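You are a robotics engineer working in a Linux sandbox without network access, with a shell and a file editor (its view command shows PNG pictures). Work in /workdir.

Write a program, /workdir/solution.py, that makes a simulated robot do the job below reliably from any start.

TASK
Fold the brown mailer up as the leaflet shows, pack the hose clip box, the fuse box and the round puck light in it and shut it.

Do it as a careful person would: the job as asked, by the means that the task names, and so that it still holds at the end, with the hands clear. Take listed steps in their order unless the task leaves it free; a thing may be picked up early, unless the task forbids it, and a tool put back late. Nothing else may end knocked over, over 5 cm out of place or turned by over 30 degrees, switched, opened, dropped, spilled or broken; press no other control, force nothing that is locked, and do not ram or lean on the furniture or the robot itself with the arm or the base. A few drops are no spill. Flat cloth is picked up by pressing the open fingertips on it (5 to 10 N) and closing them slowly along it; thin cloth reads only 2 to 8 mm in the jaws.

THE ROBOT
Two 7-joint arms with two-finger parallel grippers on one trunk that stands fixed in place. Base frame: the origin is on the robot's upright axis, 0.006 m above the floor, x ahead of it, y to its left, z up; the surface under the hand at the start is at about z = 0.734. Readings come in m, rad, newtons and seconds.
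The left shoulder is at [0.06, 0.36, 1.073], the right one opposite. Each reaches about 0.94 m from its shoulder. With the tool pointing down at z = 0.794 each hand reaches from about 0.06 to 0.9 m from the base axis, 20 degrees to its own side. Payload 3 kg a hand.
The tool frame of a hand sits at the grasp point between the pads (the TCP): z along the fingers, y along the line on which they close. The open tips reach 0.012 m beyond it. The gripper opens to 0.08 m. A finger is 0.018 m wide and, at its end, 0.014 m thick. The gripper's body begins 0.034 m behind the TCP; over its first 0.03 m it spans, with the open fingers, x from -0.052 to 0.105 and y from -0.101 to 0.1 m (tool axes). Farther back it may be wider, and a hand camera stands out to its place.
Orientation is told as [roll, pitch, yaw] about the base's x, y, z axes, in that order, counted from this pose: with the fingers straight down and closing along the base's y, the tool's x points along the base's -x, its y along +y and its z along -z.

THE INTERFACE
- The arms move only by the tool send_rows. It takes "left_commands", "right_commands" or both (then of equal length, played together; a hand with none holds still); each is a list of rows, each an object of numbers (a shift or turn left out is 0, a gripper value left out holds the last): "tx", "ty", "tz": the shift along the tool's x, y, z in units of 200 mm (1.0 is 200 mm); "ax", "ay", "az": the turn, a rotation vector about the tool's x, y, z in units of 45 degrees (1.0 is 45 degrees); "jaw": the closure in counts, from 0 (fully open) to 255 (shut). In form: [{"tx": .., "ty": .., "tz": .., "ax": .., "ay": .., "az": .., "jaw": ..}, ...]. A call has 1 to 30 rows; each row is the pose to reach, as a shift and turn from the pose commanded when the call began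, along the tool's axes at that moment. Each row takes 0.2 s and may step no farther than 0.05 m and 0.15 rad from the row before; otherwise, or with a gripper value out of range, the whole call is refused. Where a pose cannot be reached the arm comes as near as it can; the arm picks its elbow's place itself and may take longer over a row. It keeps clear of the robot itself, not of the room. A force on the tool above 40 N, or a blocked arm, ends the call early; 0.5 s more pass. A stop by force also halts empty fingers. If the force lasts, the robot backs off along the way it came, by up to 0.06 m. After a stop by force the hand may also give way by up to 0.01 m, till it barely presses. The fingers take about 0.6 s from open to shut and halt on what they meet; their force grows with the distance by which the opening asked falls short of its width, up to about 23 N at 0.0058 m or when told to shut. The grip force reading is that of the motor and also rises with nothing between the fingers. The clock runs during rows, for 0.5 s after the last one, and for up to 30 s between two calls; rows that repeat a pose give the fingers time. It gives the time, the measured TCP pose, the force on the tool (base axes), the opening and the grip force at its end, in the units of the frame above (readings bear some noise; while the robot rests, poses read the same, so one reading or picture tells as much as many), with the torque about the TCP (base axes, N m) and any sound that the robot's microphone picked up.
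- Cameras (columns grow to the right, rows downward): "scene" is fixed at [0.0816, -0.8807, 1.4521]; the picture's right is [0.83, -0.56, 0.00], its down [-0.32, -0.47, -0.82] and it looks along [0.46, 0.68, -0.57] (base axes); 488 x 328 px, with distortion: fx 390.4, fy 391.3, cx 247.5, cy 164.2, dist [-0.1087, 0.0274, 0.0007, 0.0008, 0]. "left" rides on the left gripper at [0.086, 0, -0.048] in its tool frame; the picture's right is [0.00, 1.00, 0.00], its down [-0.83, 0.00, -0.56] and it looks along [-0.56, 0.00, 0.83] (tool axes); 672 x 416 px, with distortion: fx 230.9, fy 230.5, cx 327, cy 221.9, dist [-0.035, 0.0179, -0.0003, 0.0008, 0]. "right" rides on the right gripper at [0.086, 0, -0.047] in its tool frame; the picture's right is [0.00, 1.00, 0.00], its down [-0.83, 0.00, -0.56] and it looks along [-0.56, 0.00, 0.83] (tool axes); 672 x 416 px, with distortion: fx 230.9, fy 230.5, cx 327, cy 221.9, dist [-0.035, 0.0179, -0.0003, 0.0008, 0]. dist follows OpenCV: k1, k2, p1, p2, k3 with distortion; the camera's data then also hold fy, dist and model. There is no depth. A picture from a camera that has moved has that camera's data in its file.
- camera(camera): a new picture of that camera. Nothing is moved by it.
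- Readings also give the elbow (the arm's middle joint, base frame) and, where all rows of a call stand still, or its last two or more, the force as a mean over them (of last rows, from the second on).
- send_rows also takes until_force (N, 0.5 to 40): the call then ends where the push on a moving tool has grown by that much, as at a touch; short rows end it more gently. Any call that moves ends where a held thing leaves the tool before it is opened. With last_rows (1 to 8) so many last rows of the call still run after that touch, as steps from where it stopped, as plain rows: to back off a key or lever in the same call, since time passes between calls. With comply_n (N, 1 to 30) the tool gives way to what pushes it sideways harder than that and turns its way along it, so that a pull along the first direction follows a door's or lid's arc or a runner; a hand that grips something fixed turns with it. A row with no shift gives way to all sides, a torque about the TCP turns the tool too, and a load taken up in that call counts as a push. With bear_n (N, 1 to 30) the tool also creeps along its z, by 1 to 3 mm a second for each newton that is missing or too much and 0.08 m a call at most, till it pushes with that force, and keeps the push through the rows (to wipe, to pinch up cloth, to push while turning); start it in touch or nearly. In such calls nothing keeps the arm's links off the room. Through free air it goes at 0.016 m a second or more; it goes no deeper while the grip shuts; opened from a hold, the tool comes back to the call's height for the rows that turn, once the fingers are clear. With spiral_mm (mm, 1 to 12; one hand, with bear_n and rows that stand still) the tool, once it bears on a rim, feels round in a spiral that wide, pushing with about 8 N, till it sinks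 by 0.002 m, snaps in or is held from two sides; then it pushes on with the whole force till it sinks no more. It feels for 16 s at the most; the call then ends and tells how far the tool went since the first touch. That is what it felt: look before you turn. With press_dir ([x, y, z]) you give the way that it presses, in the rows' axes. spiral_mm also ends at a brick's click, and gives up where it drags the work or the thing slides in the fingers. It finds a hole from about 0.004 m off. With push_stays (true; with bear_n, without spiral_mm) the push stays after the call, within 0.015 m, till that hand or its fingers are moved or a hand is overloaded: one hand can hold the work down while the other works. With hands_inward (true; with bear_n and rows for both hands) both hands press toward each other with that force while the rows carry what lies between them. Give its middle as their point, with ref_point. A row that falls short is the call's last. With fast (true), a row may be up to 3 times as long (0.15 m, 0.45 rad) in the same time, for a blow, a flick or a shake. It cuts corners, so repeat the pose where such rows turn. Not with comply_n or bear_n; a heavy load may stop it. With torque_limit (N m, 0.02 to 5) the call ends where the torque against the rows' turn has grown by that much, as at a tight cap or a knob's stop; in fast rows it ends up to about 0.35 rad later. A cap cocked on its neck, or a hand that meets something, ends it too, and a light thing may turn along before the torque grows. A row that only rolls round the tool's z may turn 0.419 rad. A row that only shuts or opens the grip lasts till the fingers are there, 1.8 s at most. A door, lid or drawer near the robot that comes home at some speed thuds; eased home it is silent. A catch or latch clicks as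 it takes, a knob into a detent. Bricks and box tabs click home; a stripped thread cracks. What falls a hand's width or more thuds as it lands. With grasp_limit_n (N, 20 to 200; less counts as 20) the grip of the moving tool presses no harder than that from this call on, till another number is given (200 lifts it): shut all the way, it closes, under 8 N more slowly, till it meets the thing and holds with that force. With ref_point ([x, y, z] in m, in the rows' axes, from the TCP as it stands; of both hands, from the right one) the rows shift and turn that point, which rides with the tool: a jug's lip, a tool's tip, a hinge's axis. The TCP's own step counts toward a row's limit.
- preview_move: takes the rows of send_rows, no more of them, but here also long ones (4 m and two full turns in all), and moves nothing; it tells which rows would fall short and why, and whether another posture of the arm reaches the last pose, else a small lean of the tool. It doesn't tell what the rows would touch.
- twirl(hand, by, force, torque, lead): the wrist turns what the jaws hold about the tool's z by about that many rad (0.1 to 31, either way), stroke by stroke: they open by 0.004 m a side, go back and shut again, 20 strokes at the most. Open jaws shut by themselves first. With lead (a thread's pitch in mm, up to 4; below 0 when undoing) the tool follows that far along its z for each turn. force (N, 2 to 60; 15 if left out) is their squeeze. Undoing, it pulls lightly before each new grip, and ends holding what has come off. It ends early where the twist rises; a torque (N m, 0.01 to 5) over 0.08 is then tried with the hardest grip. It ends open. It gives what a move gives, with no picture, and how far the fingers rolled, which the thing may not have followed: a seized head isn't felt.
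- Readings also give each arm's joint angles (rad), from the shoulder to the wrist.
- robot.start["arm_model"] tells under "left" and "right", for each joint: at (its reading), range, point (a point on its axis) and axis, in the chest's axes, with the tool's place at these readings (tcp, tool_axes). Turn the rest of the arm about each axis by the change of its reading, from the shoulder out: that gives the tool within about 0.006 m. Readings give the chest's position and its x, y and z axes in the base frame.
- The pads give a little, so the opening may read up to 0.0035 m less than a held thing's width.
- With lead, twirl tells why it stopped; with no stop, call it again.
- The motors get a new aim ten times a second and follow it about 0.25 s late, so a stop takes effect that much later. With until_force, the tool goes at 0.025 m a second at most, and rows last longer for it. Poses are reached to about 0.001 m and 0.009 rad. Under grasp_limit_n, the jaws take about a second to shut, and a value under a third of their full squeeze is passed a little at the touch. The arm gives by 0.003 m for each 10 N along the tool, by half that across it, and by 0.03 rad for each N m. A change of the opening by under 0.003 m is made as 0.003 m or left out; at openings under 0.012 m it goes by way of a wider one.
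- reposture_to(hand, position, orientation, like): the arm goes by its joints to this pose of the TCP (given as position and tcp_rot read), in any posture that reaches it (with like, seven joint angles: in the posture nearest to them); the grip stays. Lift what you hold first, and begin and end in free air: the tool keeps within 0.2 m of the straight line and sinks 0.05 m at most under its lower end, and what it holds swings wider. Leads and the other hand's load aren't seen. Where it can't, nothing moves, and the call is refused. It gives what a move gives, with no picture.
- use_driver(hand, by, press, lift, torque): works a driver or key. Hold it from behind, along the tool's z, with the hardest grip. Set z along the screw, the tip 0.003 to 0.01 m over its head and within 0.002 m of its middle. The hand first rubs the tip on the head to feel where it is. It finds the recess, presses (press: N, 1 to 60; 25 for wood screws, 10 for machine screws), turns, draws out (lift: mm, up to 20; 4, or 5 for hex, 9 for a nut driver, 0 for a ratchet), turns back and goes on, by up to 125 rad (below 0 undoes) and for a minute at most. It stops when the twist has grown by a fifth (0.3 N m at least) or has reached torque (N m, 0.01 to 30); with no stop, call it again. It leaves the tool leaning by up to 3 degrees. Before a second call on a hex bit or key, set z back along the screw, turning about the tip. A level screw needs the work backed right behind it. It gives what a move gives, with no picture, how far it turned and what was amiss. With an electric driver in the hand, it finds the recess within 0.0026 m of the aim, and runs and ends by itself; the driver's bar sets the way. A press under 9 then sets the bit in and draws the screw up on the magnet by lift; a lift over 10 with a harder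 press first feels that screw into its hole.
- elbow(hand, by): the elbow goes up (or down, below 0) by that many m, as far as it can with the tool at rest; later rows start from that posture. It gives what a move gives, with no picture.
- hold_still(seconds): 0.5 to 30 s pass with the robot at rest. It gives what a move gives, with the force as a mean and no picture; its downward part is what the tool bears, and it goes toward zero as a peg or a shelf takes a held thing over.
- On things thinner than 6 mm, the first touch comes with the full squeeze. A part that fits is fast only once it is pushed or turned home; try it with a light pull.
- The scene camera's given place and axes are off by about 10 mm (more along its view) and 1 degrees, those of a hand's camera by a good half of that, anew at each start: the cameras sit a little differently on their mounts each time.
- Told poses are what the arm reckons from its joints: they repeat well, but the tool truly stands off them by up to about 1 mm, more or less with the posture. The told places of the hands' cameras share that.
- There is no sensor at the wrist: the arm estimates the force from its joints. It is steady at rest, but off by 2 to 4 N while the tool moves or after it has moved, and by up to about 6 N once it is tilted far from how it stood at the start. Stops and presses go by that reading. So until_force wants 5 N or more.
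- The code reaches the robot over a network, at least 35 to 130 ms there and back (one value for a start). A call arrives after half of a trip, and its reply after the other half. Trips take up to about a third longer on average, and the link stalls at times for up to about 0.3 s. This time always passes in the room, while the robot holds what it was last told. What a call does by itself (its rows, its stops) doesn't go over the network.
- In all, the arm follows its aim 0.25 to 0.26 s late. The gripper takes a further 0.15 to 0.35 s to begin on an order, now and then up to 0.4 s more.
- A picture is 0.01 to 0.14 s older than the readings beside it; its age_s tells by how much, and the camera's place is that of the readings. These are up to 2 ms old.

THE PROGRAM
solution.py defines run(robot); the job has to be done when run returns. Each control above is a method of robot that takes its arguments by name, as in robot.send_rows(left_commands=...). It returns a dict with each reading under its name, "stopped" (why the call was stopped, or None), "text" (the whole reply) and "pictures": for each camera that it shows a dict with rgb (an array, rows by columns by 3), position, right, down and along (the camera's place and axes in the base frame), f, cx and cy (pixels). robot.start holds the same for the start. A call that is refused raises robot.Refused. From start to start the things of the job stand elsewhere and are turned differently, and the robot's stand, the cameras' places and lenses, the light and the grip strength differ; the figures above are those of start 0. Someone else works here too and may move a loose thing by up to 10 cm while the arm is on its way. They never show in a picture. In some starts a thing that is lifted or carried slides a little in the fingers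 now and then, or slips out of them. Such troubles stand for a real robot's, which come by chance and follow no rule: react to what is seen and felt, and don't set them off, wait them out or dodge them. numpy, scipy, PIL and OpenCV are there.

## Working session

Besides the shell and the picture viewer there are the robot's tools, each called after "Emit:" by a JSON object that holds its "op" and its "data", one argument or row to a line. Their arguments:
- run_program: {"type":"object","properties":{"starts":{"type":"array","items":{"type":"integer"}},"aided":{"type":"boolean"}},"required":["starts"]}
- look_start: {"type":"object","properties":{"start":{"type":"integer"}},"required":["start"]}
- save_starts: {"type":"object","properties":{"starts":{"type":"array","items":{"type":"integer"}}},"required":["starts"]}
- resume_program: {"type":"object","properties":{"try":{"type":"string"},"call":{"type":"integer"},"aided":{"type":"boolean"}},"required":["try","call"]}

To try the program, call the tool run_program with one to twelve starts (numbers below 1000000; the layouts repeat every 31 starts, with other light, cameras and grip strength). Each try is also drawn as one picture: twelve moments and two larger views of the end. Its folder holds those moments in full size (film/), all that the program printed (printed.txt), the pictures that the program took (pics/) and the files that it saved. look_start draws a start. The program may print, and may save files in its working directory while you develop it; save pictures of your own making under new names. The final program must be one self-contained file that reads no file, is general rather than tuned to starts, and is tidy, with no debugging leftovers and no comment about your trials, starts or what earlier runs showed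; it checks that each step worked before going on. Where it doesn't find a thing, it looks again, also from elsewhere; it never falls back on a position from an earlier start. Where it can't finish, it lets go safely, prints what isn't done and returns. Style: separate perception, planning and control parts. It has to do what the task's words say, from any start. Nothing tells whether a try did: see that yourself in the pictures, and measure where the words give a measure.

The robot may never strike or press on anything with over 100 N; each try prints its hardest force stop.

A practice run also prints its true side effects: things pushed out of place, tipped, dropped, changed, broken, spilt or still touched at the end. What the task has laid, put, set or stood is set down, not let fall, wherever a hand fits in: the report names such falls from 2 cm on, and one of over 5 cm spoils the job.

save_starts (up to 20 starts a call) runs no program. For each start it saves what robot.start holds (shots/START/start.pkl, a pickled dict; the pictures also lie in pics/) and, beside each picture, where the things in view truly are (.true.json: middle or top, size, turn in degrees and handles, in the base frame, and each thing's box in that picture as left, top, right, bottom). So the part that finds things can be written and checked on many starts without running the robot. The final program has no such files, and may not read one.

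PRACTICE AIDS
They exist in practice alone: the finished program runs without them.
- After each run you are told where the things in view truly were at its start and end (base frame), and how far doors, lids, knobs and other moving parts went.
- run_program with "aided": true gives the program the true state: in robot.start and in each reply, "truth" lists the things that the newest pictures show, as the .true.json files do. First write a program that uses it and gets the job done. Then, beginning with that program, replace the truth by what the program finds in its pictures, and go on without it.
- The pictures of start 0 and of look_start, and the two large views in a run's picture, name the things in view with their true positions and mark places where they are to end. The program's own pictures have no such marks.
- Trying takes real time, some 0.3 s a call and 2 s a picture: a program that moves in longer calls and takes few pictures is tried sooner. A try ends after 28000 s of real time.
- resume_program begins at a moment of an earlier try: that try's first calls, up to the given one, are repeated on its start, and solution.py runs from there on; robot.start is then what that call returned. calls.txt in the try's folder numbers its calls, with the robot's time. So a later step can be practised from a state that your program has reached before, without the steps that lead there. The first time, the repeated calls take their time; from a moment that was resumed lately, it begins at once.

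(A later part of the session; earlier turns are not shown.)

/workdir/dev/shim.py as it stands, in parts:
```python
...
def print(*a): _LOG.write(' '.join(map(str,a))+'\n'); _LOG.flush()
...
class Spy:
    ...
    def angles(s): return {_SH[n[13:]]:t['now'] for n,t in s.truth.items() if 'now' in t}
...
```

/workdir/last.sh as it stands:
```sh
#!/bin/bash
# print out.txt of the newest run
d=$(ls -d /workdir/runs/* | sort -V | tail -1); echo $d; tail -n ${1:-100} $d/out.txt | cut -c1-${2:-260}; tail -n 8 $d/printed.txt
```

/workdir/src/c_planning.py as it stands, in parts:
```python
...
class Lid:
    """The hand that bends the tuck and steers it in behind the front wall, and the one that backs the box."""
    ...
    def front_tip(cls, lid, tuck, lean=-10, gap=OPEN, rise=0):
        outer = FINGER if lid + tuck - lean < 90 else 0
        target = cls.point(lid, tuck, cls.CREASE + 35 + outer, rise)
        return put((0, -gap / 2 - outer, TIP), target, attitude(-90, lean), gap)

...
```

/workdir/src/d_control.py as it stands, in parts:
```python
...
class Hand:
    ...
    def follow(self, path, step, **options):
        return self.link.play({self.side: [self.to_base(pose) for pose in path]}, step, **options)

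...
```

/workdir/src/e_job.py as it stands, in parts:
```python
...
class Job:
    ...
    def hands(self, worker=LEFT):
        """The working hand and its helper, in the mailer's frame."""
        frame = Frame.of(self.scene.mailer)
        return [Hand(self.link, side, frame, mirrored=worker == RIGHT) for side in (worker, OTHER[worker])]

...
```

```bash
cd /workdir && for s in 20 26 29 1 14; do echo "#### $s"; grep -n -A28 "shut the lid\|shut_lid" runs/065_start$s/out.txt | cut -c1-190 | head -24; done 2>/dev/null | head -120
```

```text
#### 20
326:== 15 shut the lid @532
327-  [532] THING blue 0 None true [  0.8 -52.4  11.5] 0
328-  [532] THING red 0 None true [ 0.6 -3.4 11.5] 0
329:[535] shut_lid+2.approach L(260 1 118.7) F(0 -0 -0) g79.6 |M -0 -0 -1 y0|
330:[536] shut_lid+3.approach R(85 1 249.9) F(2 -2 -1) g80.0 |M -0 -0 -1 y0|
331:[537] shut_lid+6.follow R(-33 -0 150.5) F(2 -1 -0) g58.2 |M -40 -1 -1 y0| B=91 lid=19 tuck=82
332:[538] shut_lid+7.travel L(98 -0 49.5) F(-2 1 0) g79.6 |M -40 -1 -1 y0| lid=17 tuck=84
333:[539] shut_lid+8.follow L(81 -0 49.3) F(1 1 -1) g79.6 |M -40 -1 -1 y0|
334:[540] shut_lid+9.follow R(-24 -2 150.2) F(-2 7 35) g51.7 |M -41 -2 2 y0 t2| lid=19 tuck=90
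335:[541] shut_lid+10.follow R(-25 -3 153.2) F(3 3 10) g45.1 |M -62 -3 -1 y0| lid=5 tuck=104 stopped in row 3 (right hand): LIMIT 42 N
336:While trying to shut the lid: stopped in row 3 (right hand): the force on the tool passed its limit at 42 N (the readings are from after the stop); the commanded pose is now the measured
337-[544] withdraw+10.approach R(-310 -9 340.0) F(1 -1 -1) g80.0 |M -90 -12 -1 y10| B=90 lid=2 heard: thud
338-  [550] SEE2  [523.1 -99.6 100.4] |M -0 0 -1 y-0| 141/0.81 lid=20(2) tuck=-25(47)
339-  [550] THING blue 0 None true [ -4.7 -50.9  11.5] 0
340-  [550] THING white 0 None true [-3.9 52.6 11.5] 0
341-  [550] THING red 0 None true [ 1.2 -2.2 11.5] 0
342-[553] grip_card+1.approach L(-65 17 96.0) F(2 -2 1) g49.5 |M -0 0 -1 y-0|
343-[554] grip_card+2.creep L(-65 26 53.8) F(-0 -2 -1) g49.5 |M -0 0 -1 y-0|
344-[555] grip_card+3.set_gap L(-65 26 53.6) F(-0 -1 -1) g3.0 |M -0 0 -1 y-0|
345-  [556] SEE1  [523.  -99.1 101. ] |M -1 0 -1 y-1| 48/1.00
346-[557] grip_front_wall+5.follow L(-65 26 53.6) F(0 -1 -2) g3.0 |M -0 0 -1 y-0|
347-[558] slide_by_wall+7.play L(31 33 53.5) F(1 1 1) g3.0 |M 90 -3 -1 y-10| Lt=88 Rt=88
348-[559] slide_by_wall+10.set_gap L(31 33 53.6) F(1 1 1) g44.6 |M 90 -3 -1 y-10|
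349-[560] slide_by_wall+11.travel L(2 38 133.9) F(-0 0 0) g44.6 |M 90 -3 -1 y-10| lid=-0 tuck=48
#### 26
373:== 15 shut the lid @616
374-  [616] THING blue 0 None true [ -1.4 -54.5  11.9] 0
375-  [616] THING red 0 None true [ 0.3 -3.5 11.9] 0
376:[619] shut_lid+2.approach L(259 0 119.7) F(-1 -2 -1) g79.7 |M 0 1 -1 y0|
377:[620] shut_lid+3.approach R(85 -1 250.4) F(-1 -2 0) g80.0 |M 0 1 -1 y0|
378:[621] shut_lid+6.follow R(-33 0 150.4) F(2 -0 4) g57.8 |M -41 -1 -1 y0| B=91 lid=18 tuck=83
379:[622] shut_lid+7.travel L(100 1 48.8) F(0 -2 -2) g79.7 |M -42 -1 -1 y0|
380:[623] shut_lid+8.follow L(81 -0 49.1) F(-2 -2 -1) g79.7 |M -42 -1 -1 y0|
381:[624] shut_lid+9.follow R(-21 -2 153.7) F(5 0 2) g43.5 |M -65 -3 -1 y0| lid=-1 tuck=107 stopped in row 8 (right hand): LIMIT 41 N
382:While trying to shut the lid: stopped in row 8 (right hand): the force on the tool passed its limit at 41 N (the readings are from after the stop); the commanded pose is now the measured
383-[626] withdraw+9.travel R(-21 -1 179.5) F(0 -0 -2) g45.1 |M -71 -2 9 y0 t4| B=89 lid=-7 tuck=100 right hand SHORT: row 2 (row 2: the arm would meet the other arm; short by 0.015 m and 0.
384-While withdrawing: a hand fell short of its aim
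385-[632] withdraw+10.approach R(-320 -6 339.2) F(0 -0 1) g79.8 |M -97 -14 -1 y9| lid=0 tuck=51 heard: thud
386-  [635] SEE2  [527.4 -88.1 100.2] |M 0 1 -1 y-0| 176/1.00 lid=1(0) tuck=53(51)
387-  [635] THING blue 0 None true [ -2.3 -53.1  11.9] 0
388-  [635] THING red 0 None true [-19.6  -2.2  11.9] 0
389-[638] grip_card+1.approach L(-64 15 95.0) F(-2 -1 0) g49.8 |M 0 1 -1 y-0|
390-[639] grip_card+2.creep L(-64 25 53.6) F(-2 -1 1) g49.8 |M 0 1 -1 y-0|
391-[640] grip_card+3.set_gap L(-65 25 53.9) F(-1 -0 1) g2.9 |M -1 1 -1 y-0|
392-  [641] SEE1  [527.1 -87.8 100.3] |M -1 0 -1 y-0| 47/0.96
393-[642] grip_front_wall+5.follow L(-65 25 53.9) F(-1 0 1) g2.9 |M -1 1 -1 y-0|
394-[643] slide_by_wall+7.play L(21 39 54.0) F(-2 -1 2) g2.9 |M 79 4 -1 y-10|
395-[644] slide_by_wall+10.set_gap L(21 39 54.1) F(-1 -2 1) g45.0 |M 79 4 -1 y-10|
396-[645] slide_by_wall+11.travel L(-9 44 134.1) F(-1 -0 -0) g45.0 |M 79 4 -1 y-10| lid=-1
#### 29
343:== 15 shut the lid @554
344-  [554] THING blue 0 None true [  0.1 -53.6  12.1] 0
345-  [554] THING white 0 None true [ 2.8 50.4 12.1] 0
346-  [554] THING red 0 None true [-1.1 -3.6 12.1] 0
347:[558] shut_lid+2.approach L(259 -0 118.2) F(0 1 1) g80.0 |M -0 0 -0 y0|
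348:[559] shut_lid+3.approach R(85 0 249.2) F(-2 1 1) g79.4 |M -0 0 -0 y0|
349:[560] shut_lid+6.follow R(-33 0 152.5) F(-1 1 3) g60.1 |M -48 0 -0 y0| B=91 lid=12 tuck=90 stopped in row 25 (right hand): the held thing left the tool
350:[561] shut_lid+7.travel L(100 1 49.1) F(0 0 1) g80.0 |M -48 0 -0 y0|
351:[562] shut_lid+8.follow L(80 -0 49.1) F(1 0 1) g80.0 |M -48 0 -0 y0|
352:[563] shut_lid+9.follow R(-20 -0 146.5) F(1 6 31) g53.0 |M -45 0 16 y0 t15| lid=34 tuck=88
353:[564] shut_lid+10.follow R(-40 -1 121.8) F(1 2 17) g54.6 |M -45 -1 19 y0 t17| B=88 F=91 lid=58 tuck=86 stopped in row 10 (right hand): LIMIT 42 N
354:While trying to shut the lid: stopped in row 10 (right hand): the force on the tool passed its limit at 42 N (the readings are from after the stop); the commanded pose is now the measure
355-[566] withdraw+9.travel R(-41 -2 207.4) F(-2 1 -2) g44.3 |M -61 -3 51 y0 t4| lid=11 tuck=104 stopped in row 4 (right hand): the held thing left the tool
356-  [573] SEE2  [517.9 -24.6  92.6] |M 1 -0 -0 y0| 159/0.98 lid=24(25) tuck=51(50)
357-  [573] THING blue 0 None true [ 11.2 -53.7  12.1] 0
358-  [573] THING white 0 None true [34.  51.3 12.1] 0
359-  [573] THING red 0 None true [ 7.5 -2.5 12.1] 0
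360-[576] grip_card+1.approach L(-64 18 94.1) F(-2 -1 2) g50.0 |M 82 3 -0 y-1| lid=57 tuck=80
361-[577] grip_card+2.creep L(-65 24 54.1) F(-1 -1 4) g50.0 |M 101 6 -0 y-3| lid=68
362-[578] grip_card+3.set_gap L(-65 24 54.4) F(-1 -0 2) g0.0 |M 104 6 -0 y-2| lid=66
363-While making room: the grip missed the card
364-  [584] SEE2  [507.5  78.9  90.6] |M 0 1 -0 y0| 194/1.00
365-  [584] THING blue 0 None true [  3.5 -55.5  12.1] 0
366-  [584] THING white 0 None true [30.6 52.2 12.1] 0
#### 1
318:== 15 shut the lid @514
319-  [514] THING blue 0 None true [ -0.3 -53.7  12.2] 0
320-  [514] THING white 0 None true [ 3.6 50.3 12.2] 0
321-  [514] THING red 0 None true [-1.4 -3.7 12.2] 0
322:[517] shut_lid+2.approach L(260 0 118.7) F(-0 -3 3) g79.8 |M -0 0 -0 y-0|
323:[518] shut_lid+3.approach R(85 0 249.9) F(-1 -0 0) g80.0 |M -0 0 -0 y-0|
324:[519] shut_lid+6.follow R(-33 0 149.9) F(-2 -1 -1) g60.3 |M 5 0 -0 y-0| B=91 lid=48 tuck=74
325:[520] shut_lid+7.travel L(100 0 49.2) F(-1 -2 3) g79.8 |M 5 0 -0 y-0|
326:[521] shut_lid+8.follow L(81 -0 48.8) F(1 -3 3) g79.8 |M 2 0 -0 y-0| tuck=78
327:[522] shut_lid+9.follow R(-25 0 135.8) F(-5 -2 2) g42.6 |M 2 0 -0 y-0| tuck=112
328:[523] shut_lid+10.follow R(-42 1 98.7) F(-4 -1 -0) g43.0 |M 2 0 -0 y-0| lid=69
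329:[524] shut_lid+11.follow R(-47 0 108.0) F(-1 -2 0) g58.7 |M -2 -1 -0 y-0| tuck=104
330:[525] shut_lid+12.travel L(215 0 103.8) F(-1 -2 3) g79.8 |M -2 -1 -0 y-0|
331:[526] shut_lid+13.follow R(-50 0 84.7) F(-1 0 2) g58.4 |M -2 -1 -0 y-0| lid=89 tuck=90
332:[527] shut_lid+14.bear R(-50 0 81.3) F(-1 2 10) g58.2 |M -2 -1 -0 y-0| lid=91 tuck=89
333:[528] shut_lid+15.wait L(214 0 103.9) F(-1 -2 3) g79.8 R(-50 0 81.3) F(-1 3 12) g58.2 |M -2 -1 -0 y-0|
334:[529] shut_lid+16.rise R(-50 1 115.4) F(-2 -1 -1) g58.4 |M -2 -1 -0 y-0|
335-  [538] SEE2  [512.7  -0.7  90.9] |M -0 -0 -0 y0| 139/0.98 lid=90(91) tuck=90(89)
336-FINISHED
#### 14
316:== 15 shut the lid @521
317-  [521] THING blue 0 None true [ -3.7 -56.9  12. ] 0
318-  [521] THING white 0 None true [ 4.7 49.  12. ] 0
319-  [521] THING red 0 None true [ 1. -5. 11.] 0
320:[523] shut_lid+2.approach L(260 1 118.8) F(0 0 -1) g80.0 |M 0 1 -1 y0|
321:[524] shut_lid+3.approach R(84 0 249.6) F(0 1 0) g80.0 |M 0 1 -1 y0|
322:[525] shut_lid+6.follow R(-33 0 150.2) F(-1 -1 1) g60.5 |M 6 2 -1 y0| B=91 lid=52 tuck=61
323:[526] shut_lid+7.travel L(99 -0 49.6) F(0 -1 -0) g80.0 |M 7 2 -1 y0|
324:[527] shut_lid+8.follow L(82 0 48.4) F(3 1 0) g80.0 |M 3 2 -1 y0| tuck=66
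325:[528] shut_lid+9.follow R(-25 -0 135.5) F(-5 0 4) g44.5 |M 3 2 -1 y0| lid=50 tuck=109
326:[529] shut_lid+10.follow R(-43 -0 98.2) F(-4 -0 1) g44.1 |M 3 1 -1 y0| lid=71 tuck=106
327:[530] shut_lid+11.follow R(-47 -0 107.7) F(-0 0 0) g58.1 |M 1 1 -1 y0| tuck=103
328:[531] shut_lid+12.travel L(215 0 103.3) F(0 -0 -1) g80.0 |M 1 1 -1 y0|
329:[532] shut_lid+13.follow R(-51 0 84.4) F(-1 0 4) g58.1 |M 1 1 -1 y0| lid=89 tuck=90
330:[533] shut_lid+14.bear R(-50 0 81.0) F(-2 2 10) g58.1 |M 1 1 -1 y0| lid=92 tuck=88
331:[534] shut_lid+15.wait L(215 0 103.1) F(1 -0 -0) g80.0 R(-50 0 81.0) F(-1 2 11) g58.1 |M 1 1 -1 y0|
332:[535] shut_lid+16.rise R(-51 0 116.5) F(-0 0 -2) g58.1 |M 1 2 -1 y0|
333-  [544] SEE2  [512.7  10.8  90.7] |M 0 2 -1 y0| 130/0.98 lid=90(91) tuck=90(88)
334-FINISHED
```

```bash
cd /workdir && cat dev/shim.py && cat mk.py && ls exp && cat exp/$(ls -t exp | head -1)
```

```text
# ---------------- development shim ----------------
import pickle, sys, base64, zlib, traceback, builtins
_LOG=open('out.txt','w')
def print(*a): _LOG.write(' '.join(map(str,a))+'\n'); _LOG.flush()
np.set_printoptions(precision=1,suppress=True,linewidth=200)
_SH={'front wall':'F','back wall':'B','lid':'lid','tuck flap':'tuck','tuck':'tuck'}
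for _s in HANDS:
    for _a,_b in {'front ear':'fe','back ear':'be','outer wall':'o','wall top':'t','inner wall':'i','lid wing':'w','wing':'w'}.items(): _SH[_s+' '+_a]=_s[0].upper()+_b
class Spy:
    def __init__(s,robot,n):
        s.quiet=0; s.r=robot; s.start=robot.start; s.Refused=robot.Refused; s.n=n; s.truth={}; s.log=[]; s.job=None; s.ang={}; s.note(robot.start); s.pics={}; s.last=robot.start
    def note(s,r): s.truth={t['name']:t for t in r.get('truth',[])}
    def angles(s): return {_SH[n[13:]]:t['now'] for n,t in s.truth.items() if 'now' in t}
    def merr(s):
        m=s.truth.get('brown mailer'); st=s.job.scene.mailer
        if not(m and st): return ''
        p=Frame.of(st).inward(1000*vec(*m['centre'])); return f'|M {p[0]:.0f} {p[1]:.0f} {p[2]-1.5:.0f} y{wrap(m["yaw"]+90-st["yaw"]):.0f}'+(f' t{m["tilt"]}' if m['tilt'] else '')+'|'
    def sync(s):
        m=s.truth['brown mailer']; s.job.scene.mailer.update(x=1000*m['centre'][0],y=1000*m['centre'][1],yaw=wrap(m['yaw']+90))
    def camera(s,camera):
        r=s.r.camera(camera=camera); s.n+=1; s.note(r); p=r['pictures'][camera]
        if p: s.pics[s.n]=(camera,{k:v for k,v in p.items() if k!='rgb'},tuple(s.job.link.pose(camera)) if camera!='scene' else None,s.truth)
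        return r
    def __getattr__(s,name):
        def call(**kw):
            r=getattr(s.r,name)(**kw); s.n+=1; s.note(r); s.log.append({'n':s.n,**{k:v for k,v in r.items() if k!='pictures'}})
            f=sys._getframe(1); sub=''
            while f.f_back and not isinstance(f.f_locals.get('self'),Job): sub=f.f_code.co_name; f=f.f_back
            ex=[l.replace("the force on the tool changed by as much as was asked; the commanded pose now lies on the row's line, as far along as the tool got",'TOUCH').replace('; the commanded pose is now the measured one','').replace('the force on the tool passed its limit at','LIMIT').replace(' (the readings are from after the stop)','').replace('out of reach, approached as far as the arm can','SHORT') for l in r['text'].split('\n') if l and not l.startswith(('t:','left_','right_','chest','left joints','right joints','stops so far'))]
            if getattr(s,'quiet',0) and not ex: return r
            if f.f_code.co_name in('move_pair','stand_by','withdraw') and not ex: return r
            st=s.job.scene.mailer; F=Frame.of(st) if st else Frame(); o=f'[{s.n}] {f.f_code.co_name}+{f.f_lineno-f.f_code.co_firstlineno}.{sub}'
            for h in HANDS:
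                if h+'_commands' in kw or name=='hold_still':
                    o+=' %s(%.0f %.0f %.1f) F(%.0f %.0f %.0f) g%.1f'%(h[0].upper(),*F.inward(1000*vec(*r[h+'_position'])),*(vec(*r.get(h+'_mean force',r[h+'_wrist_force']))@F.axes),r[h+'_finger_gap']*1000)
            a=s.angles(); ch={k:v for k,v in a.items() if abs(v-s.ang.get(k,0))>1.4}; s.ang.update(ch)
            print(o,s.merr(),*[f'{k}={v:.0f}' for k,v in sorted(ch.items())],*ex); return r
        return call
def run(robot):
    spy=Spy(robot,RESUME[0] if RESUME else 0); job=spy.job=Job(spy); steps=job.steps(); marks={}; fits=[]; first=0
    loc=Scene.locate_mailer; fo=fit_outline; lastfit=[None]
    def fit2(*a,**k): lastfit[0]=fo(*a,**k); return lastfit[0]
    globals()['fit_outline']=fit2
    def locate(self,views,hoped=None,likely=False):
        before=dict(self.mailer); ok=loc(self,views,hoped,likely); m=self.mailer; a={**spy.ang,**spy.angles()}; fits.append((spy.n,len(views),before,hoped,set(self.latched),a))
        f=lastfit[0]
        print(f'  [{spy.n}] SEE{len(views)}','' if ok else 'FAILED',place_of(m),spy.merr(),f'{f.matched}/{f.share:.2f}' if f else '',*[f'{_SH[k]}={m[k]:.0f}'+(f'({a[_SH[k]]:.0f})' if _SH[k] in a else '') for k in PANELS if len(views)>1 and (k in (hoped or {}) or abs(m[k]-a.get(_SH[k],m[k]))>5)]); return ok
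    Scene.locate_mailer=locate
    sih=seat_in_hand
    def seat2(thing,view,pose):
        r=sih(thing,view,pose); t=spy.truth.get(thing.name); print(f'  [{spy.n}] SEAT',r and vec(*r.values()),t and (1000*vec(*t['centre'])-pose.place)@pose.axes@FINGERS_DOWN+(0,0,22-thing.height/2),t and t['tilt']); return r
    globals()['seat_in_hand']=seat2
    lt=Scene.locate_thing; said=set()
    def lt2(self,thing,views,level=0):
        r=lt(self,thing,views,level); t=spy.truth.get(thing.name)
        e=r and t and np.linalg.norm(place_of(r)[:2]-1000*vec(*t['centre'])[:2])
        if (t and not r or e and e>4 or level) and (spy.n,thing,level) not in said:
            said.add((spy.n,thing,level)); F=Frame.of(self.mailer); print(f'  [{spy.n}] THING',thing.colour,level,r and F.inward(Frame.of(r).origin),'true',t and F.inward(1000*vec(*t['centre'])),t and t['tilt'])
        return r
    Scene.locate_thing=lt2
    def mark(): marks[spy.n]=dict(step=cur[0],mailer=dict(job.scene.mailer),mounts=job.scene.mounts,latched=set(job.scene.latched),inside=np.int16(job.scene.table.inside),room=np.int16(np.clip(job.scene.table.room,-200,300)))
    cur=[0]
    try:
        if RESUME:
            S=pickle.loads(zlib.decompress(base64.b64decode(RESUME[1]))); first=S['step']; sc=job.scene; sc.mailer,sc.mounts,sc.latched=S['mailer'],S['mounts'],S['latched']
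            sc.table=Table.__new__(Table); sc.table.inside,sc.table.room=np.float32(S['inside']),np.float32(S['room']); S.get('nolook') or job.look()
        else:
            job.survey(); print('SURVEY',place_of(job.scene.mailer),round(job.scene.mailer['z'],1),spy.merr(),*job.scene.mounts.values(),'sites',*[s.choose(job.scene.table) for s in SITES])
        if experiment: experiment(job,spy); return
        for i,step in list(enumerate(steps))[first:LAST+1]:
            cur[0]=i; mark(); print(f'== {i} {step.name} @{spy.n}'); job.perform(step)
        print('FINISHED')
    except Setback as e: print('STOPPED',e)
    except Exception: print(traceback.format_exc())
    finally: pickle.dump(dict(log=spy.log,marks=marks,pics=spy.pics,fits=fits),open('log.pkl','wb'))
#!/usr/bin/env python3
"""mk.py final | mk.py [last=N] [tries=N] [from=RUNDIRPREFIX:STEP]"""
import sys,glob,pickle,zlib,base64
src=''.join(open(f).read() for f in sorted(glob.glob('/workdir/src/*.py')))
if sys.argv[1:]!=['final']:
    o=dict(a.split('=') for a in sys.argv[1:]); R=None
    if 'from' in o:
        d,k=o['from'].split(':'); M=pickle.load(open(glob.glob(f'/workdir/runs/{d}')[0]+'/log.pkl','rb'))['marks']
        n=min(n for n in M if M[n]['step']>=int(k)); R=(n,base64.b64encode(zlib.compress(pickle.dumps(M[n]))).decode()); print('resume at call',n)
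    if 'at' in o:
        d,n=o['at'].split(':'); n=int(n); L=pickle.load(open(glob.glob(f'/workdir/runs/{d}')[0]+'/log.pkl','rb')); M=L['marks']
        S=M[max(k for k in M if k<=n)]; f=next(f for f in L['fits'] if f[0]>n); S.update(mailer=f[2],nolook=1)
        R=(n,base64.b64encode(zlib.compress(pickle.dumps(S))).decode())
    src+=open('/workdir/dev/shim.py').read()+f"\nRESUME={R!r}\nLAST={o.get('last',99)}\nTRIES={o.get('tries',4)}\n"
    src+=open(o['exp']).read() if 'exp' in o else 'experiment=None\n'
open('/workdir/solution.py','w').write(src)
cage.py
latch.py
slide.py
stick.py
def experiment(job,spy):
    w=job.hands(LEFT)[0]; w.level=-0.5
    for d in (1,1,1,1,-1,-1,-1,-1):
        w.follow([Pose(w.aim.place+(0,d,0))],0.5,rest=2,bear_n=22)
```

```bash
cd /workdir && cat src/a_geometry.py | sed -n 1,164p
```

```text
"""Fold a roll-end mailer, pack three things in it and shut it.

Lengths are in mm and angles in degrees. The mailer's frame lies on the table under the middle of its
base: u points toward the lid, v to the left, z up.
"""
import itertools
import math
from collections import namedtuple
from functools import partial

import cv2
import numpy as np
from scipy.ndimage import map_coordinates
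from scipy.spatial.transform import Rotation

# ======================================================================================================
# Geometry: the mailer, the things to pack, the hand
# ======================================================================================================

LEFT, RIGHT = "left", "right"
HANDS = (LEFT, RIGHT)
SIGN = {LEFT: 1, RIGHT: -1}
OTHER = {LEFT: RIGHT, RIGHT: LEFT}
FINGERS_DOWN = np.diag([-1.0, 1.0, -1.0])
MIRROR = np.diag([1.0, -1.0, 1.0])
TIP, FINGER, OPEN = 12, 14, 80  # the tips' reach beyond the TCP, a finger's thickness, the full opening
CARD = 3

# A hand's waypoint; what is None stays as it is.
Pose = namedtuple("Pose", "place axes gap", defaults=(None, None, None))


def vec(*values):
    return np.array(values, float)


def heading(angle):
    return vec(math.cos(math.radians(angle)), math.sin(math.radians(angle)))


def turn(axis, angle):
    """The rotation about coordinate axis 0, 1 or 2."""
    c, s = heading(angle)
    i, j = (axis + 1) % 3, (axis + 2) % 3
    matrix = np.eye(3)
    matrix[i, i], matrix[i, j], matrix[j, i], matrix[j, j] = c, -s, s, c
    return matrix


def wrap(angle, period=360):
    return (angle + period / 2) % period - period / 2


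def attitude(yaw=0, lean_u=0, lean_v=0):
    """Tool axes: fingers down, turned by yaw (0: camera toward -u), then pointing toward +u and +v."""
    return Rotation.from_rotvec(np.radians([lean_v, -lean_u, 0])).as_matrix() @ turn(2, yaw) @ FINGERS_DOWN


def put(spot, target, axes, gap):
    """The waypoint that brings a spot of the hand (tool axes) to the target."""
    return Pose(vec(*target) - axes @ vec(*spot), axes, gap)


class Frame:
    """A level frame on the table."""

    def __init__(self, x=0, y=0, yaw=0, z=0):
        self.origin, self.yaw, self.axes = vec(x, y, z), yaw, turn(2, yaw)

    @classmethod
    def of(cls, state):
        return cls(state["x"], state["y"], state["yaw"], state["z"])

    def outward(self, points):
        return np.asarray(points, float) @ self.axes.T + self.origin

    def inward(self, points):
        return (np.asarray(points, float) - self.origin) @ self.axes


def rectangle(u0, u1, v0, v1):
    return [(u0, v0), (u1, v0), (u1, v1), (u0, v1)]


def circle(radius):
    return [radius * heading(angle) for angle in range(0, 360, 20)]


def prism(outline, bottom, top):
    return np.array([(u, v, z) for u, v in outline for z in (bottom, top)], float)


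def _panels():
    """Each panel of the flat blank: the panel it hangs on, its crease's axis, sense and place, its corners."""
    tuck = [(256.7, 88), (297, 88), (305.4, 86.3), (312.6, 81.6), (317.3, 74.4), (319, 66)]
    ear = [(66.5, 100), (66.5, 156), (71, 160.2), (114.5, 160.2), (127.3, 136), (130, 100)]
    wing = [(135, 92), (137, 104), (146.5, 120.5), (162.5, 135.5), (188, 151.6), (229.5, 151.6), (251, 92)]
    panels = {
        "front wall": ("base", 1, 1, (-64, 0), rectangle(-131.5, -64, -100, 100)),
        "back wall": ("base", 1, -1, (64, 0), rectangle(64, 132, -100, 100)),
        "lid": ("back wall", 1, -1, (132, 0), rectangle(132, 256.7, -92, 92)),
        "tuck": ("lid", 1, -1, (256.7, 0), tuck + [(u, -v) for u, v in tuck]),
    }
    for side, s in SIGN.items():
        for name, parent, crease, outline in (
            ("front ear", "front wall", 100, [(-u, v) for u, v in ear]),
            ("back ear", "back wall", 100, ear),
            ("outer wall", "base", 103.4, rectangle(-65.4, 65.4, 103.4, 171.3)),
            ("wall top", f"{side} outer wall", 171.3, rectangle(-61.5, 61.5, 171.3, 178)),
            ("inner wall", f"{side} wall top", 178, [(-61.5, 178), (61.5, 178), (58.5, 245.5), (-58.5, 245.5)]),
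            ("wing", "lid", 92, wing),
        ):
            panels[f"{side} {name}"] = (parent, 0, s, (0, s * crease), [(u, s * v) for u, v in outline])
    return {name: (parent, axis, sense, vec(*place, CARD / 2), prism(outline, 0, CARD))
            for name, (parent, axis, sense, place, outline) in panels.items()}


PANELS = _panels()
BASE = prism(rectangle(-64, 64, -103.4, 103.4), 0, CARD)


def mailer_solids(state):
    """The corners of each panel, for a state that holds x, y, z, yaw and the creases' angles."""
    frame = Frame.of(state)
    placed, solids = {"base": (frame.axes, frame.origin)}, [frame.outward(BASE)]
    for name, (parent, axis, sense, crease, corners) in PANELS.items():
        axes, origin = placed[parent]
        fold = turn(axis, sense * state[name])
        placed[name] = axes, origin = axes @ fold, origin + axes @ (crease - fold @ crease)
        solids.append(corners @ axes.T + origin)
    return solids


class Thing(namedtuple("Thing", "name colour length width height round")):
    def body(self):
        """The part that has the thing's colour; of the puck, that is its top alone."""
        if self.round:
            return prism(circle(self.width / 2 - 1.5), self.height - 3, self.height - 1)
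        return prism(rectangle(-self.length / 2, self.length / 2, -self.width / 2, self.width / 2), 0, self.height)

    def solids(self, state):
        scale = 1 + state["oversize"] / self.width
        return [Frame.of(state).outward(self.body() * (scale, scale, 1))]


HOSE_CLIPS = Thing("hose clip box", "blue", 75, 46, 19, False)
FUSES = Thing("fuse box", "red", 68, 42, 18, False)
PUCK = Thing("round puck light", "white", 56, 56, 18, True)
THINGS = (HOSE_CLIPS, PUCK, FUSES)
CARRY = turn(1, -6)  # the hand's lean on a held thing, which keeps the wrist off the raised lid
GRIP_HEIGHT = 10  # of the fingertips over a held thing's bottom


def finger_solids(pose):
    half = pose.gap / 2
    return [np.vstack([prism(rectangle(-11, 11, s * (half - 1), s * (half + 16)), -6, TIP + 1),
                       prism(rectangle(-12, 12, s * (half - 1), s * (half + 28)), -36, -34)]) @ pose.axes.T + pose.place
            for s in (1, -1)]


# The hand's body, camera and rear block as seen from above, at yaw 0.
HAND_PLAN = np.array([(u, v, 0) for u, v in rectangle(-22, 22, -102, 102) + [(-106, -13), (-106, 13), (54, 0)]], float)
```

```bash
cd /workdir && cat > exp/swing.py <<'E'
def experiment(job,spy):
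    helper, worker = job.hands()
    swing = [(0, 50), (2, 65), (5, 80), (10, 90), (16, 95), (22, 95), (28, 90), (34, 85),
                 (40, 82, -3, 72), (45, 78, 4, 66), (50, 75, 12, 60)]
    for stage in swing:
        print(stage); worker.follow([Lid.front_tip(*stage)], 8)
    print(spy.angles())
E
./mk.py at=065_start20:536 exp=exp/swing.py
```

```text
(no output)
```

Emit:
{"op": "resume_program", "data": {
  "try": "065_start20",
  "call": 536,
  "aided": true
}}

```text
start 20: the program ran to its end; ended at 1170 s after 11 calls; force stops 0; side effects: parcel lid is still touched; parcel flap is still touched; picture: runs/066_start20/film.png
truly, at the start (base frame, m): brown mailer middle [0.458, -0.099, 0.751], turned -89.0 degrees; hose clip box middle [0.473, -0.416, 0.759], turned 23.0 degrees; brown mailer inside top [0.462, -0.099, 0.753], turned -89.0 degrees; fuse box middle [0.613, 0.375, 0.759], turned -124.0 degrees; round puck light middle [0.581, 0.165, 0.759], turned 99.0 degrees; mailer leaflet middle [0.67, -0.502, 0.882], turned -91.0 degrees; brown mailer right lid wing middle [0.655, -0.213, 0.751], turned to 0.0 degrees (shut 90.0, open 0.0); brown mailer left inner wall middle [0.454, 0.113, 0.751], turned to 0.0 degrees (shut 90.0, open 0.0); brown mailer right back ear middle [0.556, -0.226, 0.751], turned to 0.0 degrees (shut 90.0, open 0.0); brown mailer left wall top middle [0.455, 0.076, 0.751], turned to 0.0 degrees (shut 90.0, open 0.0); brown mailer left back ear middle [0.552, 0.032, 0.751], turned to 0.0 degrees (shut 90.0, open 0.0); brown mailer left outer wall middle [0.455, 0.039, 0.751], turned to 0.0 degrees (shut 90.0, open 0.0); brown mailer right wall top middle [0.46, -0.273, 0.751], turned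 to 0.0 degrees (shut 90.0, open 0.0); brown mailer right inner wall middle [0.461, -0.31, 0.751], turned to 0.0 degrees (shut 90.0, open 0.0); brown mailer right outer wall middle [0.46, -0.236, 0.751], turned to 0.0 degrees (shut 90.0, open 0.0); brown mailer left lid wing middle [0.651, 0.022, 0.751], turned to 0.0 degrees (shut 90.0, open 0.0)
truly, at the end (base frame, m): brown mailer middle [0.512, -0.047, 0.751], turned 0.0 degrees; brown mailer inside top [0.512, -0.043, 0.753], turned 0.0 degrees; fuse box middle [0.515, -0.046, 0.762], turned -89.0 degrees; round puck light middle [0.46, -0.042, 0.762], turned -152.0 degrees; brown mailer tuck flap middle [0.512, -0.059, 0.93], turned to 79.5 degrees (shut 90.0, open 0.0); brown mailer lid middle [0.512, -0.006, 0.878], turned to 19.8 degrees (shut 90.0, open 0.0); brown mailer left lid wing middle [0.421, -0.031, 0.869], turned to 92.0 degrees (shut 90.0, open 0.0); brown mailer right lid wing middle [0.603, -0.03, 0.869], turned to 92.1 degrees (shut 90.0, open 0.0); brown mailer left wall top middle [0.412, -0.047, 0.819], turned to 88.3 degrees (shut 90.0, open 0.0); brown mailer right wall top middle [0.612, -0.046, 0.819], turned to 87.8 degrees (shut 90.0, open 0.0); brown mailer back wall middle [0.512, 0.017, 0.785], turned to 91.1 degrees (shut 90.0, open 0.0); brown mailer front wall middle [0.512, -0.111, 0.785], turned to 89.7 degrees (shut 90.0, open 0.0); brown mailer left inner wall middle [0.415, -0.047, 0.786], turned to 91.1 degrees (shut 90.0, open 0.0); brown mailer right inner wall middle [0.608, -0.046, 0.786], turned to 91.6 degrees (shut 90.0, open 0.0); brown mailer left outer wall middle [0.408, -0.047, 0.785], turned to 89.6 degrees (shut 90.0, open 0.0); brown mailer right outer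 wall middle [0.615, -0.046, 0.785], turned to 89.6 degrees (shut 90.0, open 0.0)
truly, parts that move: brown mailer right lid wing turns from 90 (shut) to 0 (open) degrees: 0 at the start, 0 to 158.7 on the way, 92.1 at the end; brown mailer left inner wall turns from 90 (shut) to 0 (open) degrees: 0 at the start, 0 to 135.4 on the way, 91.1 at the end; brown mailer right back ear turns from 90 (shut) to 0 (open) degrees: 0 at the start, -21.1 to 145.9 on the way, 89.6 at the end; brown mailer left wall top turns from 90 (shut) to 0 (open) degrees: 0 at the start, 0 to 91 on the way, 88.3 at the end; brown mailer left back ear turns from 90 (shut) to 0 (open) degrees: 0 at the start, -21.1 to 149 on the way, 89.6 at the end; brown mailer left outer wall turns from 90 (shut) to 0 (open) degrees: 0 at the start, 0 to 90.4 on the way, 89.6 at the end; brown mailer right wall top turns from 90 (shut) to 0 (open) degrees: 0 at the start, -0.1 to 91.5 on the way, 87.8 at the end; brown mailer right inner wall turns from 90 (shut) to 0 (open) degrees: 0 at the start, 0 to 139.5 on the way, 91.6 at the end
```

```bash
cd /workdir && ./last.sh 40 200
```

```text
/workdir/runs/066_start20
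(0, 50)
[537] _run_module_as_main+25._run_code R(85 0 230.0) F(2 -2 1) g80.0 |M -0 -0 -1 y0| B=90 Lbe=90 Li=91 Lt=88 Lw=92 Rbe=90 Ri=92 Rt=88 Rw=92 lid=3 tuck=47
(2, 65)
[538] _run_module_as_main+25._run_code R(72 -0 217.7) F(1 -3 -1) g80.0 |M -0 -0 -1 y0| lid=5 tuck=58
(5, 80)
[539] _run_module_as_main+25._run_code R(61 -0 204.3) F(1 -2 -0) g80.0 |M -0 -0 -1 y0| lid=8 tuck=72
(10, 90)
[540] _run_module_as_main+25._run_code R(51 -0 194.0) F(2 -3 1) g80.0 |M -0 -0 -1 y0| lid=12 tuck=86
(16, 95)
[541] _run_module_as_main+25._run_code R(40 -0 185.0) F(1 -1 2) g80.0 |M -0 -0 -1 y0| lid=16 tuck=92
(22, 95)
[542] _run_module_as_main+25._run_code R(29 -1 177.1) F(1 -2 2) g80.0 |M -0 -0 -1 y0| F=90 lid=21 tuck=94
(28, 90)
[543] _run_module_as_main+25._run_code R(17 -0 170.9) F(2 -2 1) g80.0 |M -0 -0 -1 y0|
(34, 85)
[544] _run_module_as_main+25._run_code R(7 0 163.5) F(2 -2 1) g80.0 |M -0 -0 -1 y0| Lo=90 lid=14 tuck=66
(40, 82, -3, 72)
[545] _run_module_as_main+25._run_code R(-9 -0 159.1) F(3 -2 0) g72.0 |M -15 -0 -1 y0| lid=16
(45, 78, 4, 66)
[546] _run_module_as_main+25._run_code R(-21 -0 156.0) F(3 -1 2) g66.2 |M -26 0 -1 y0| Ro=90 tuck=73
(50, 75, 12, 60)
[547] _run_module_as_main+25._run_code R(-33 -0 150.8) F(1 1 1) g60.3 |M -37 -1 -1 y0| lid=20 tuck=80
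{'tuck': 79.5, 'lid': 19.8, 'Lw': 92.0, 'Rw': 92.1, 'Lt': 88.3, 'Rt': 87.8, 'B': 91.1, 'F': 89.7, 'Li': 91.1, 'Ri': 91.6, 'Lo': 89.6}
```

```bash
cd /workdir && cat > exp/swing.py <<'E'
def experiment(job,spy):
    helper, worker = job.hands()
    worker.follow([Lid.front_tip(0,50,-10,45,20)],8,rest=3)
    swing = [(0, 50,-10,45), (2, 65,-10,45), (5, 80,-10,45), (10, 90,-10,45), (16, 95,-10,45), (22, 95,-10,45), (28, 92,-6,45), (34, 87,-4,48),
                 (40, 82, 0, 54), (45, 78, 5, 60), (50, 75, 12, 60)]
    for stage in swing:
        print(stage); worker.follow([Lid.front_tip(*stage)], 8)
    print(spy.angles())
E
./mk.py at=065_start20:536 exp=exp/swing.py
```

```text
(no output)
```

Emit:
{"op": "resume_program", "data": {
  "try": "065_start20",
  "call": 536,
  "aided": true
}}

```text
start 20: the program ran to its end; ended at 1173 s after 12 calls; force stops 0; side effects: parcel lid is still touched; parcel flap is still touched; picture: runs/067_start20/film.png
truly, at the start (base frame, m): brown mailer middle [0.458, -0.099, 0.751], turned -89.0 degrees; hose clip box middle [0.473, -0.416, 0.759], turned 23.0 degrees; brown mailer inside top [0.462, -0.099, 0.753], turned -89.0 degrees; fuse box middle [0.613, 0.375, 0.759], turned -124.0 degrees; round puck light middle [0.581, 0.165, 0.759], turned 99.0 degrees; mailer leaflet middle [0.67, -0.502, 0.882], turned -91.0 degrees; brown mailer right lid wing middle [0.655, -0.213, 0.751], turned to 0.0 degrees (shut 90.0, open 0.0); brown mailer left inner wall middle [0.454, 0.113, 0.751], turned to 0.0 degrees (shut 90.0, open 0.0); brown mailer right back ear middle [0.556, -0.226, 0.751], turned to 0.0 degrees (shut 90.0, open 0.0); brown mailer left wall top middle [0.455, 0.076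, 0.751], turned to 0.0 degrees (shut 90.0, open 0.0); brown mailer left back ear middle [0.552, 0.032, 0.751], turned to 0.0 degrees (shut 90.0, open 0.0); brown mailer left outer wall middle [0.455, 0.039, 0.751], turned to 0.0 degrees (shut 90.0, open 0.0); brown mailer right wall top middle [0.46, -0.273, 0.751], turned to 0.0 degrees (shut 90.0, open 0.0); brown mailer right inner wall middle [0.461, -0.31, 0.751], turned to 0.0 degrees (shut 90.0, open 0.0); brown mailer right outer wall middle [0.46, -0.236, 0.751], turned to 0.0 degrees (shut 90.0, open 0.0); brown mailer left lid wing middle [0.651, 0.022, 0.751], turned to 0.0 degrees (shut 90.0, open 0.0)
truly, at the end (base frame, m): brown mailer middle [0.512, -0.013, 0.751], turned 0.0 degrees; brown mailer tuck flap middle [0.512, -0.053, 0.895], turned to 90.0 degrees (shut 90.0, open 0.0); brown mailer lid middle [0.511, 0.01, 0.867], turned to 38.8 degrees (shut 90.0, open 0.0); brown mailer right lid wing middle [0.603, -0.01, 0.851], turned to 92.1 degrees (shut 90.0, open 0.0); brown mailer left lid wing middle [0.42, -0.01, 0.851], turned to 92.1 degrees (shut 90.0, open 0.0); brown mailer front wall middle [0.512, -0.077, 0.785], turned to 89.7 degrees (shut 90.0, open 0.0); brown mailer left wall top middle [0.411, -0.013, 0.819], turned to 88.3 degrees (shut 90.0, open 0.0); brown mailer back wall middle [0.511, 0.051, 0.785], turned to 91.1 degrees (shut 90.0, open 0.0); brown mailer right inner wall middle [0.608, -0.012, 0.786], turned to 91.6 degrees (shut 90.0, open 0.0); brown mailer left inner wall middle [0.415, -0.013, 0.786], turned to 91.1 degrees (shut 90.0, open 0.0); brown mailer left front ear middle [0.411, -0.048, 0.784], turned to 89.6 degrees (shut 90.0, open 0.0); brown mailer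 right outer wall middle [0.615, -0.012, 0.785], turned to 89.6 degrees (shut 90.0, open 0.0); brown mailer left outer wall middle [0.408, -0.013, 0.785], turned to 89.6 degrees (shut 90.0, open 0.0)
truly, parts that move: brown mailer right lid wing turns from 90 (shut) to 0 (open) degrees: 0 at the start, 0 to 92.2 on the way, 92.1 at the end; brown mailer left inner wall turns from 90 (shut) to 0 (open) degrees: 0 at the start, 0 to 91.1 on the way, 91.1 at the end; brown mailer right back ear turns from 90 (shut) to 0 (open) degrees: 0 at the start, 0 to 0 on the way, 0 at the end; brown mailer left wall top turns from 90 (shut) to 0 (open) degrees: 0 at the start, 0 to 88.3 on the way, 88.3 at the end; brown mailer left back ear turns from 90 (shut) to 0 (open) degrees: 0 at the start, 0 to 0 on the way, 0 at the end; brown mailer left outer wall turns from 90 (shut) to 0 (open) degrees: 0 at the start, 0 to 89.6 on the way, 89.6 at the end; brown mailer right wall top turns from 90 (shut) to 0 (open) degrees: 0 at the start, 0 to 87.8 on the way, 87.8 at the end; brown mailer right inner wall turns from 90 (shut) to 0 (open) degrees: 0 at the start, 0 to 91.6 on the way, 91.6 at the end
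```

```bash
cd /workdir && ./last.sh 40 200 | grep -v "^(" | sed 's/_run_module_as_main+25._run_code//'
```

```text
/workdir/runs/067_start20
[537]  R(68 0 252.7) F(2 -2 0) g45.1 |M -0 -0 -1 y0| B=90 Li=91 Lo=90 Lt=88 Lw=92 Ri=92 Ro=90 Rt=88 Rw=92 lid=3 tuck=47
[538]  R(67 -1 233.0) F(2 -2 -0) g45.1 |M -0 -0 -1 y0|
[539]  R(55 -0 220.9) F(1 -2 0) g45.1 |M -0 -0 -1 y0| lid=5 tuck=58
[540]  R(44 -1 207.4) F(1 -1 1) g45.1 |M -0 -0 -1 y0| F=90 lid=7 tuck=73
[541]  R(33 -0 197.1) F(2 -2 2) g45.1 |M -0 -0 -1 y0| lid=11 tuck=85
[542]  R(22 -0 187.4) F(1 -1 2) g45.1 |M -0 -0 -1 y0| lid=16 tuck=93
[543]  R(11 0 180.1) F(1 -1 3) g45.1 |M -0 -0 -1 y0| lid=20 tuck=94
[544]  R(-0 -0 175.0) F(2 -1 3) g45.3 |M -1 -0 -1 y0| lid=24
[545]  R(-10 -1 168.6) F(2 -3 3) g48.5 |M -1 1 -1 y0| lid=30 tuck=90
[546]  R(-18 -0 161.5) F(1 0 2) g53.8 |M -1 1 -1 y0| lid=33
[547]  R(-24 -1 157.1) F(1 -0 1) g60.0 |M -2 1 -1 y0|
[548]  R(-33 -1 151.2) F(0 0 1) g60.0 |M -3 -0 -1 y0| lid=39
{'tuck': 90.0, 'lid': 38.8, 'Rw': 92.1, 'Lw': 92.1, 'F': 89.7, 'Rt': 87.8, 'Lt': 88.3, 'B': 91.1, 'Ri': 91.6, 'Li': 91.1, 'Ro': 89.6}
```

```bash
cd /workdir && grep -A46 "^== 6 " runs/065_start6/out.txt | cut -c1-200 | head -75
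```

```text
== 6 fold in the right ears @281
[284] pick+6.approach R(26 -330 120.3) F(-4 1 -1) g80.0 |M -1 -0 -1 y-0|
[286] pick+11.travel R(23 -331 45.1) F(-0 2 0) g70.0 |M -1 -0 -1 y-0|
[287] pick+12.creep R(25 -331 21.3) F(-0 0 -2) g70.0 |M -1 -0 -1 y-0|
[288] pick+13.set_gap R(24 -331 21.5) F(-1 0 -2) g44.8 |M -1 -0 -1 y-0|
[289] carry+1.follow R(17 -430 44.9) F(-3 3 -2) g44.8 |M -1 -0 -1 y-0|
[290] carry+1.follow R(17 -430 21.9) F(-1 2 -2) g44.8 |M -1 -0 -1 y-0|
[291] set_aside+11.set_gap R(17 -430 22.0) F(-1 2 -1) g69.8 |M -1 -0 -1 y-0|
  [297] SEE2  [542.4  20.2   0.1] |M -0 -0 -1 y-0| 239/0.99
[300] grip_card+1.approach L(-67 17 95.8) F(1 -1 0) g50.0 |M -0 -0 -1 y-0|
[301] grip_card+2.creep L(-64 24 53.7) F(0 -1 2) g50.0 |M -0 -0 -1 y-0|
[302] grip_card+3.set_gap L(-65 25 53.6) F(0 -1 2) g2.9 |M -0 -0 0 y-0|
  [303] SEE1  [541.7  20.9   0.1] |M 0 -1 0 y-0| 63/0.98
[304] grip_front_wall+5.follow L(-65 25 53.7) F(1 -0 2) g2.9 |M -0 -1 -1 y-0|
[305] slide_by_wall+7.play L(-119 19 53.7) F(2 -0 1) g2.9 |M -53 -1 -1 y5|
[306] slide_by_wall+10.set_gap L(-119 19 53.6) F(2 -0 1) g44.9 |M -53 -1 -1 y5|
[307] slide_by_wall+11.travel L(-149 16 133.7) F(0 2 -0) g44.9 |M -53 -1 -1 y5|
  [313] SEE2  [489.2  19.4   5. ] |M -0 -0 -1 y-0| 286/0.97
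[315] grip_card+1.approach L(-64 93 93.1) F(0 0 -1) g49.9 |M -0 -0 -1 y-0|
[316] grip_card+2.creep L(-65 77 53.8) F(0 0 0) g49.9 |M -0 -0 -1 y-0|
[317] grip_card+3.set_gap L(-65 77 54.2) F(1 -0 1) g2.9 |M -1 -0 0 y-0|
  [318] SEE1  [487.6  19.8   5.1] |M 0 -1 -1 y-0| 58/1.00
[319] grip_front_wall+5.follow L(-65 77 54.2) F(0 0 1) g2.9 |M -1 -0 0 y-0|
[320] fold_ears+3.bear_down L(-64 77 54.0) F(-4 0 14) g2.9 |M -1 -0 -1 y-0|
[321] fold_ears+9.approach R(51 -209 27.8) F(-4 1 -3) g63.8 |M -1 -0 0 y-0|
[322] fold_ears+10.creep R(50 -160 27.0) F(-3 1 -2) g63.8 |M -1 -0 -1 y-0|
[323] fold_ears+11.follow R(20 -63 60.5) F(-3 1 -3) g26.4 |M -0 -0 -1 y-0| Rbe=128 stopped in row 22 (left hand): the arm was blocked (arm near the other arm)
While trying to fold in the right ears: stopped in row 22 (left hand): the arm was blocked (arm near the other arm); the commanded pose is now the measured one
  [336] SEE4  [488.8  19.9   4.5] |M 0 -1 -1 y1| 450/0.98 B=88(88) Rfe=-9(-10) Rbe=66(69)
  [336] THING red 0 None true [243.9 282.    8.9] 0
[340] grip_card+1.approach L(-63 92 93.5) F(-2 -0 1) g49.6 |M 0 -1 -1 y1| lid=4 tuck=15
[341] grip_card+2.creep L(-64 78 54.4) F(-0 -1 1) g49.6 |M 0 -1 -1 y1| Rbe=69
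[342] grip_card+3.set_gap L(-64 78 54.5) F(-0 -1 1) g2.9 |M -1 -1 0 y-0|
  [343] SEE1  [487.4  19.7   4.2] |M 1 -1 0 y-0| 65/0.97
[344] grip_front_wall+5.follow L(-64 78 54.5) F(-1 -1 1) g2.9 |M -1 -1 0 y-0|
[345] fold_ears+3.bear_down L(-64 78 54.3) F(-3 -0 14) g2.9 |M -1 -1 -1 y-0|
[346] fold_ears+17.approach R(-61 -171 109.6) F(-2 2 2) g0.0 |M -1 -1 0 y-0|
[347] fold_ears+20.travel R(-94 -157 92.7) F(0 1 -0) g0.0 |M -1 -1 -1 y-0|
[348] fold_ears+21.creep R(-93 -156 52.6) F(-2 1 -0) g0.0 |M -1 -1 -1 y-0|
[349] fold_ears+22.follow R(-31 -73 52.9) F(-1 -1 -0) g0.0 |M 0 -1 0 y1| Rfe=152
[350] fold_ears+23.wait L(-64 78 53.8) F(-3 0 14) g2.9 R(-31 -73 52.8) F(-1 -0 -0) g0.0 |M -1 -1 -1 y-0|
[351] fold_ears+24.follow R(-21 -130 53.3) F(-2 2 -2) g0.0 |M -1 -1 0 y-0| Rfe=88
  [364] SEE4  [488.3  21.    3.2] |M -0 0 -1 y-0| 450/0.96 B=88(88) Rfe=88(88) Rbe=88(69)
== 7 set the back wall upright @364
== 8 roll in the right wall @364
  [364] THING red 0 None true [238.1 286.1   8.9] 0
[368] grip_card+1.approach L(-65 93 93.0) F(-1 -0 -1) g50.0 |M -0 0 -1 y-0|
```

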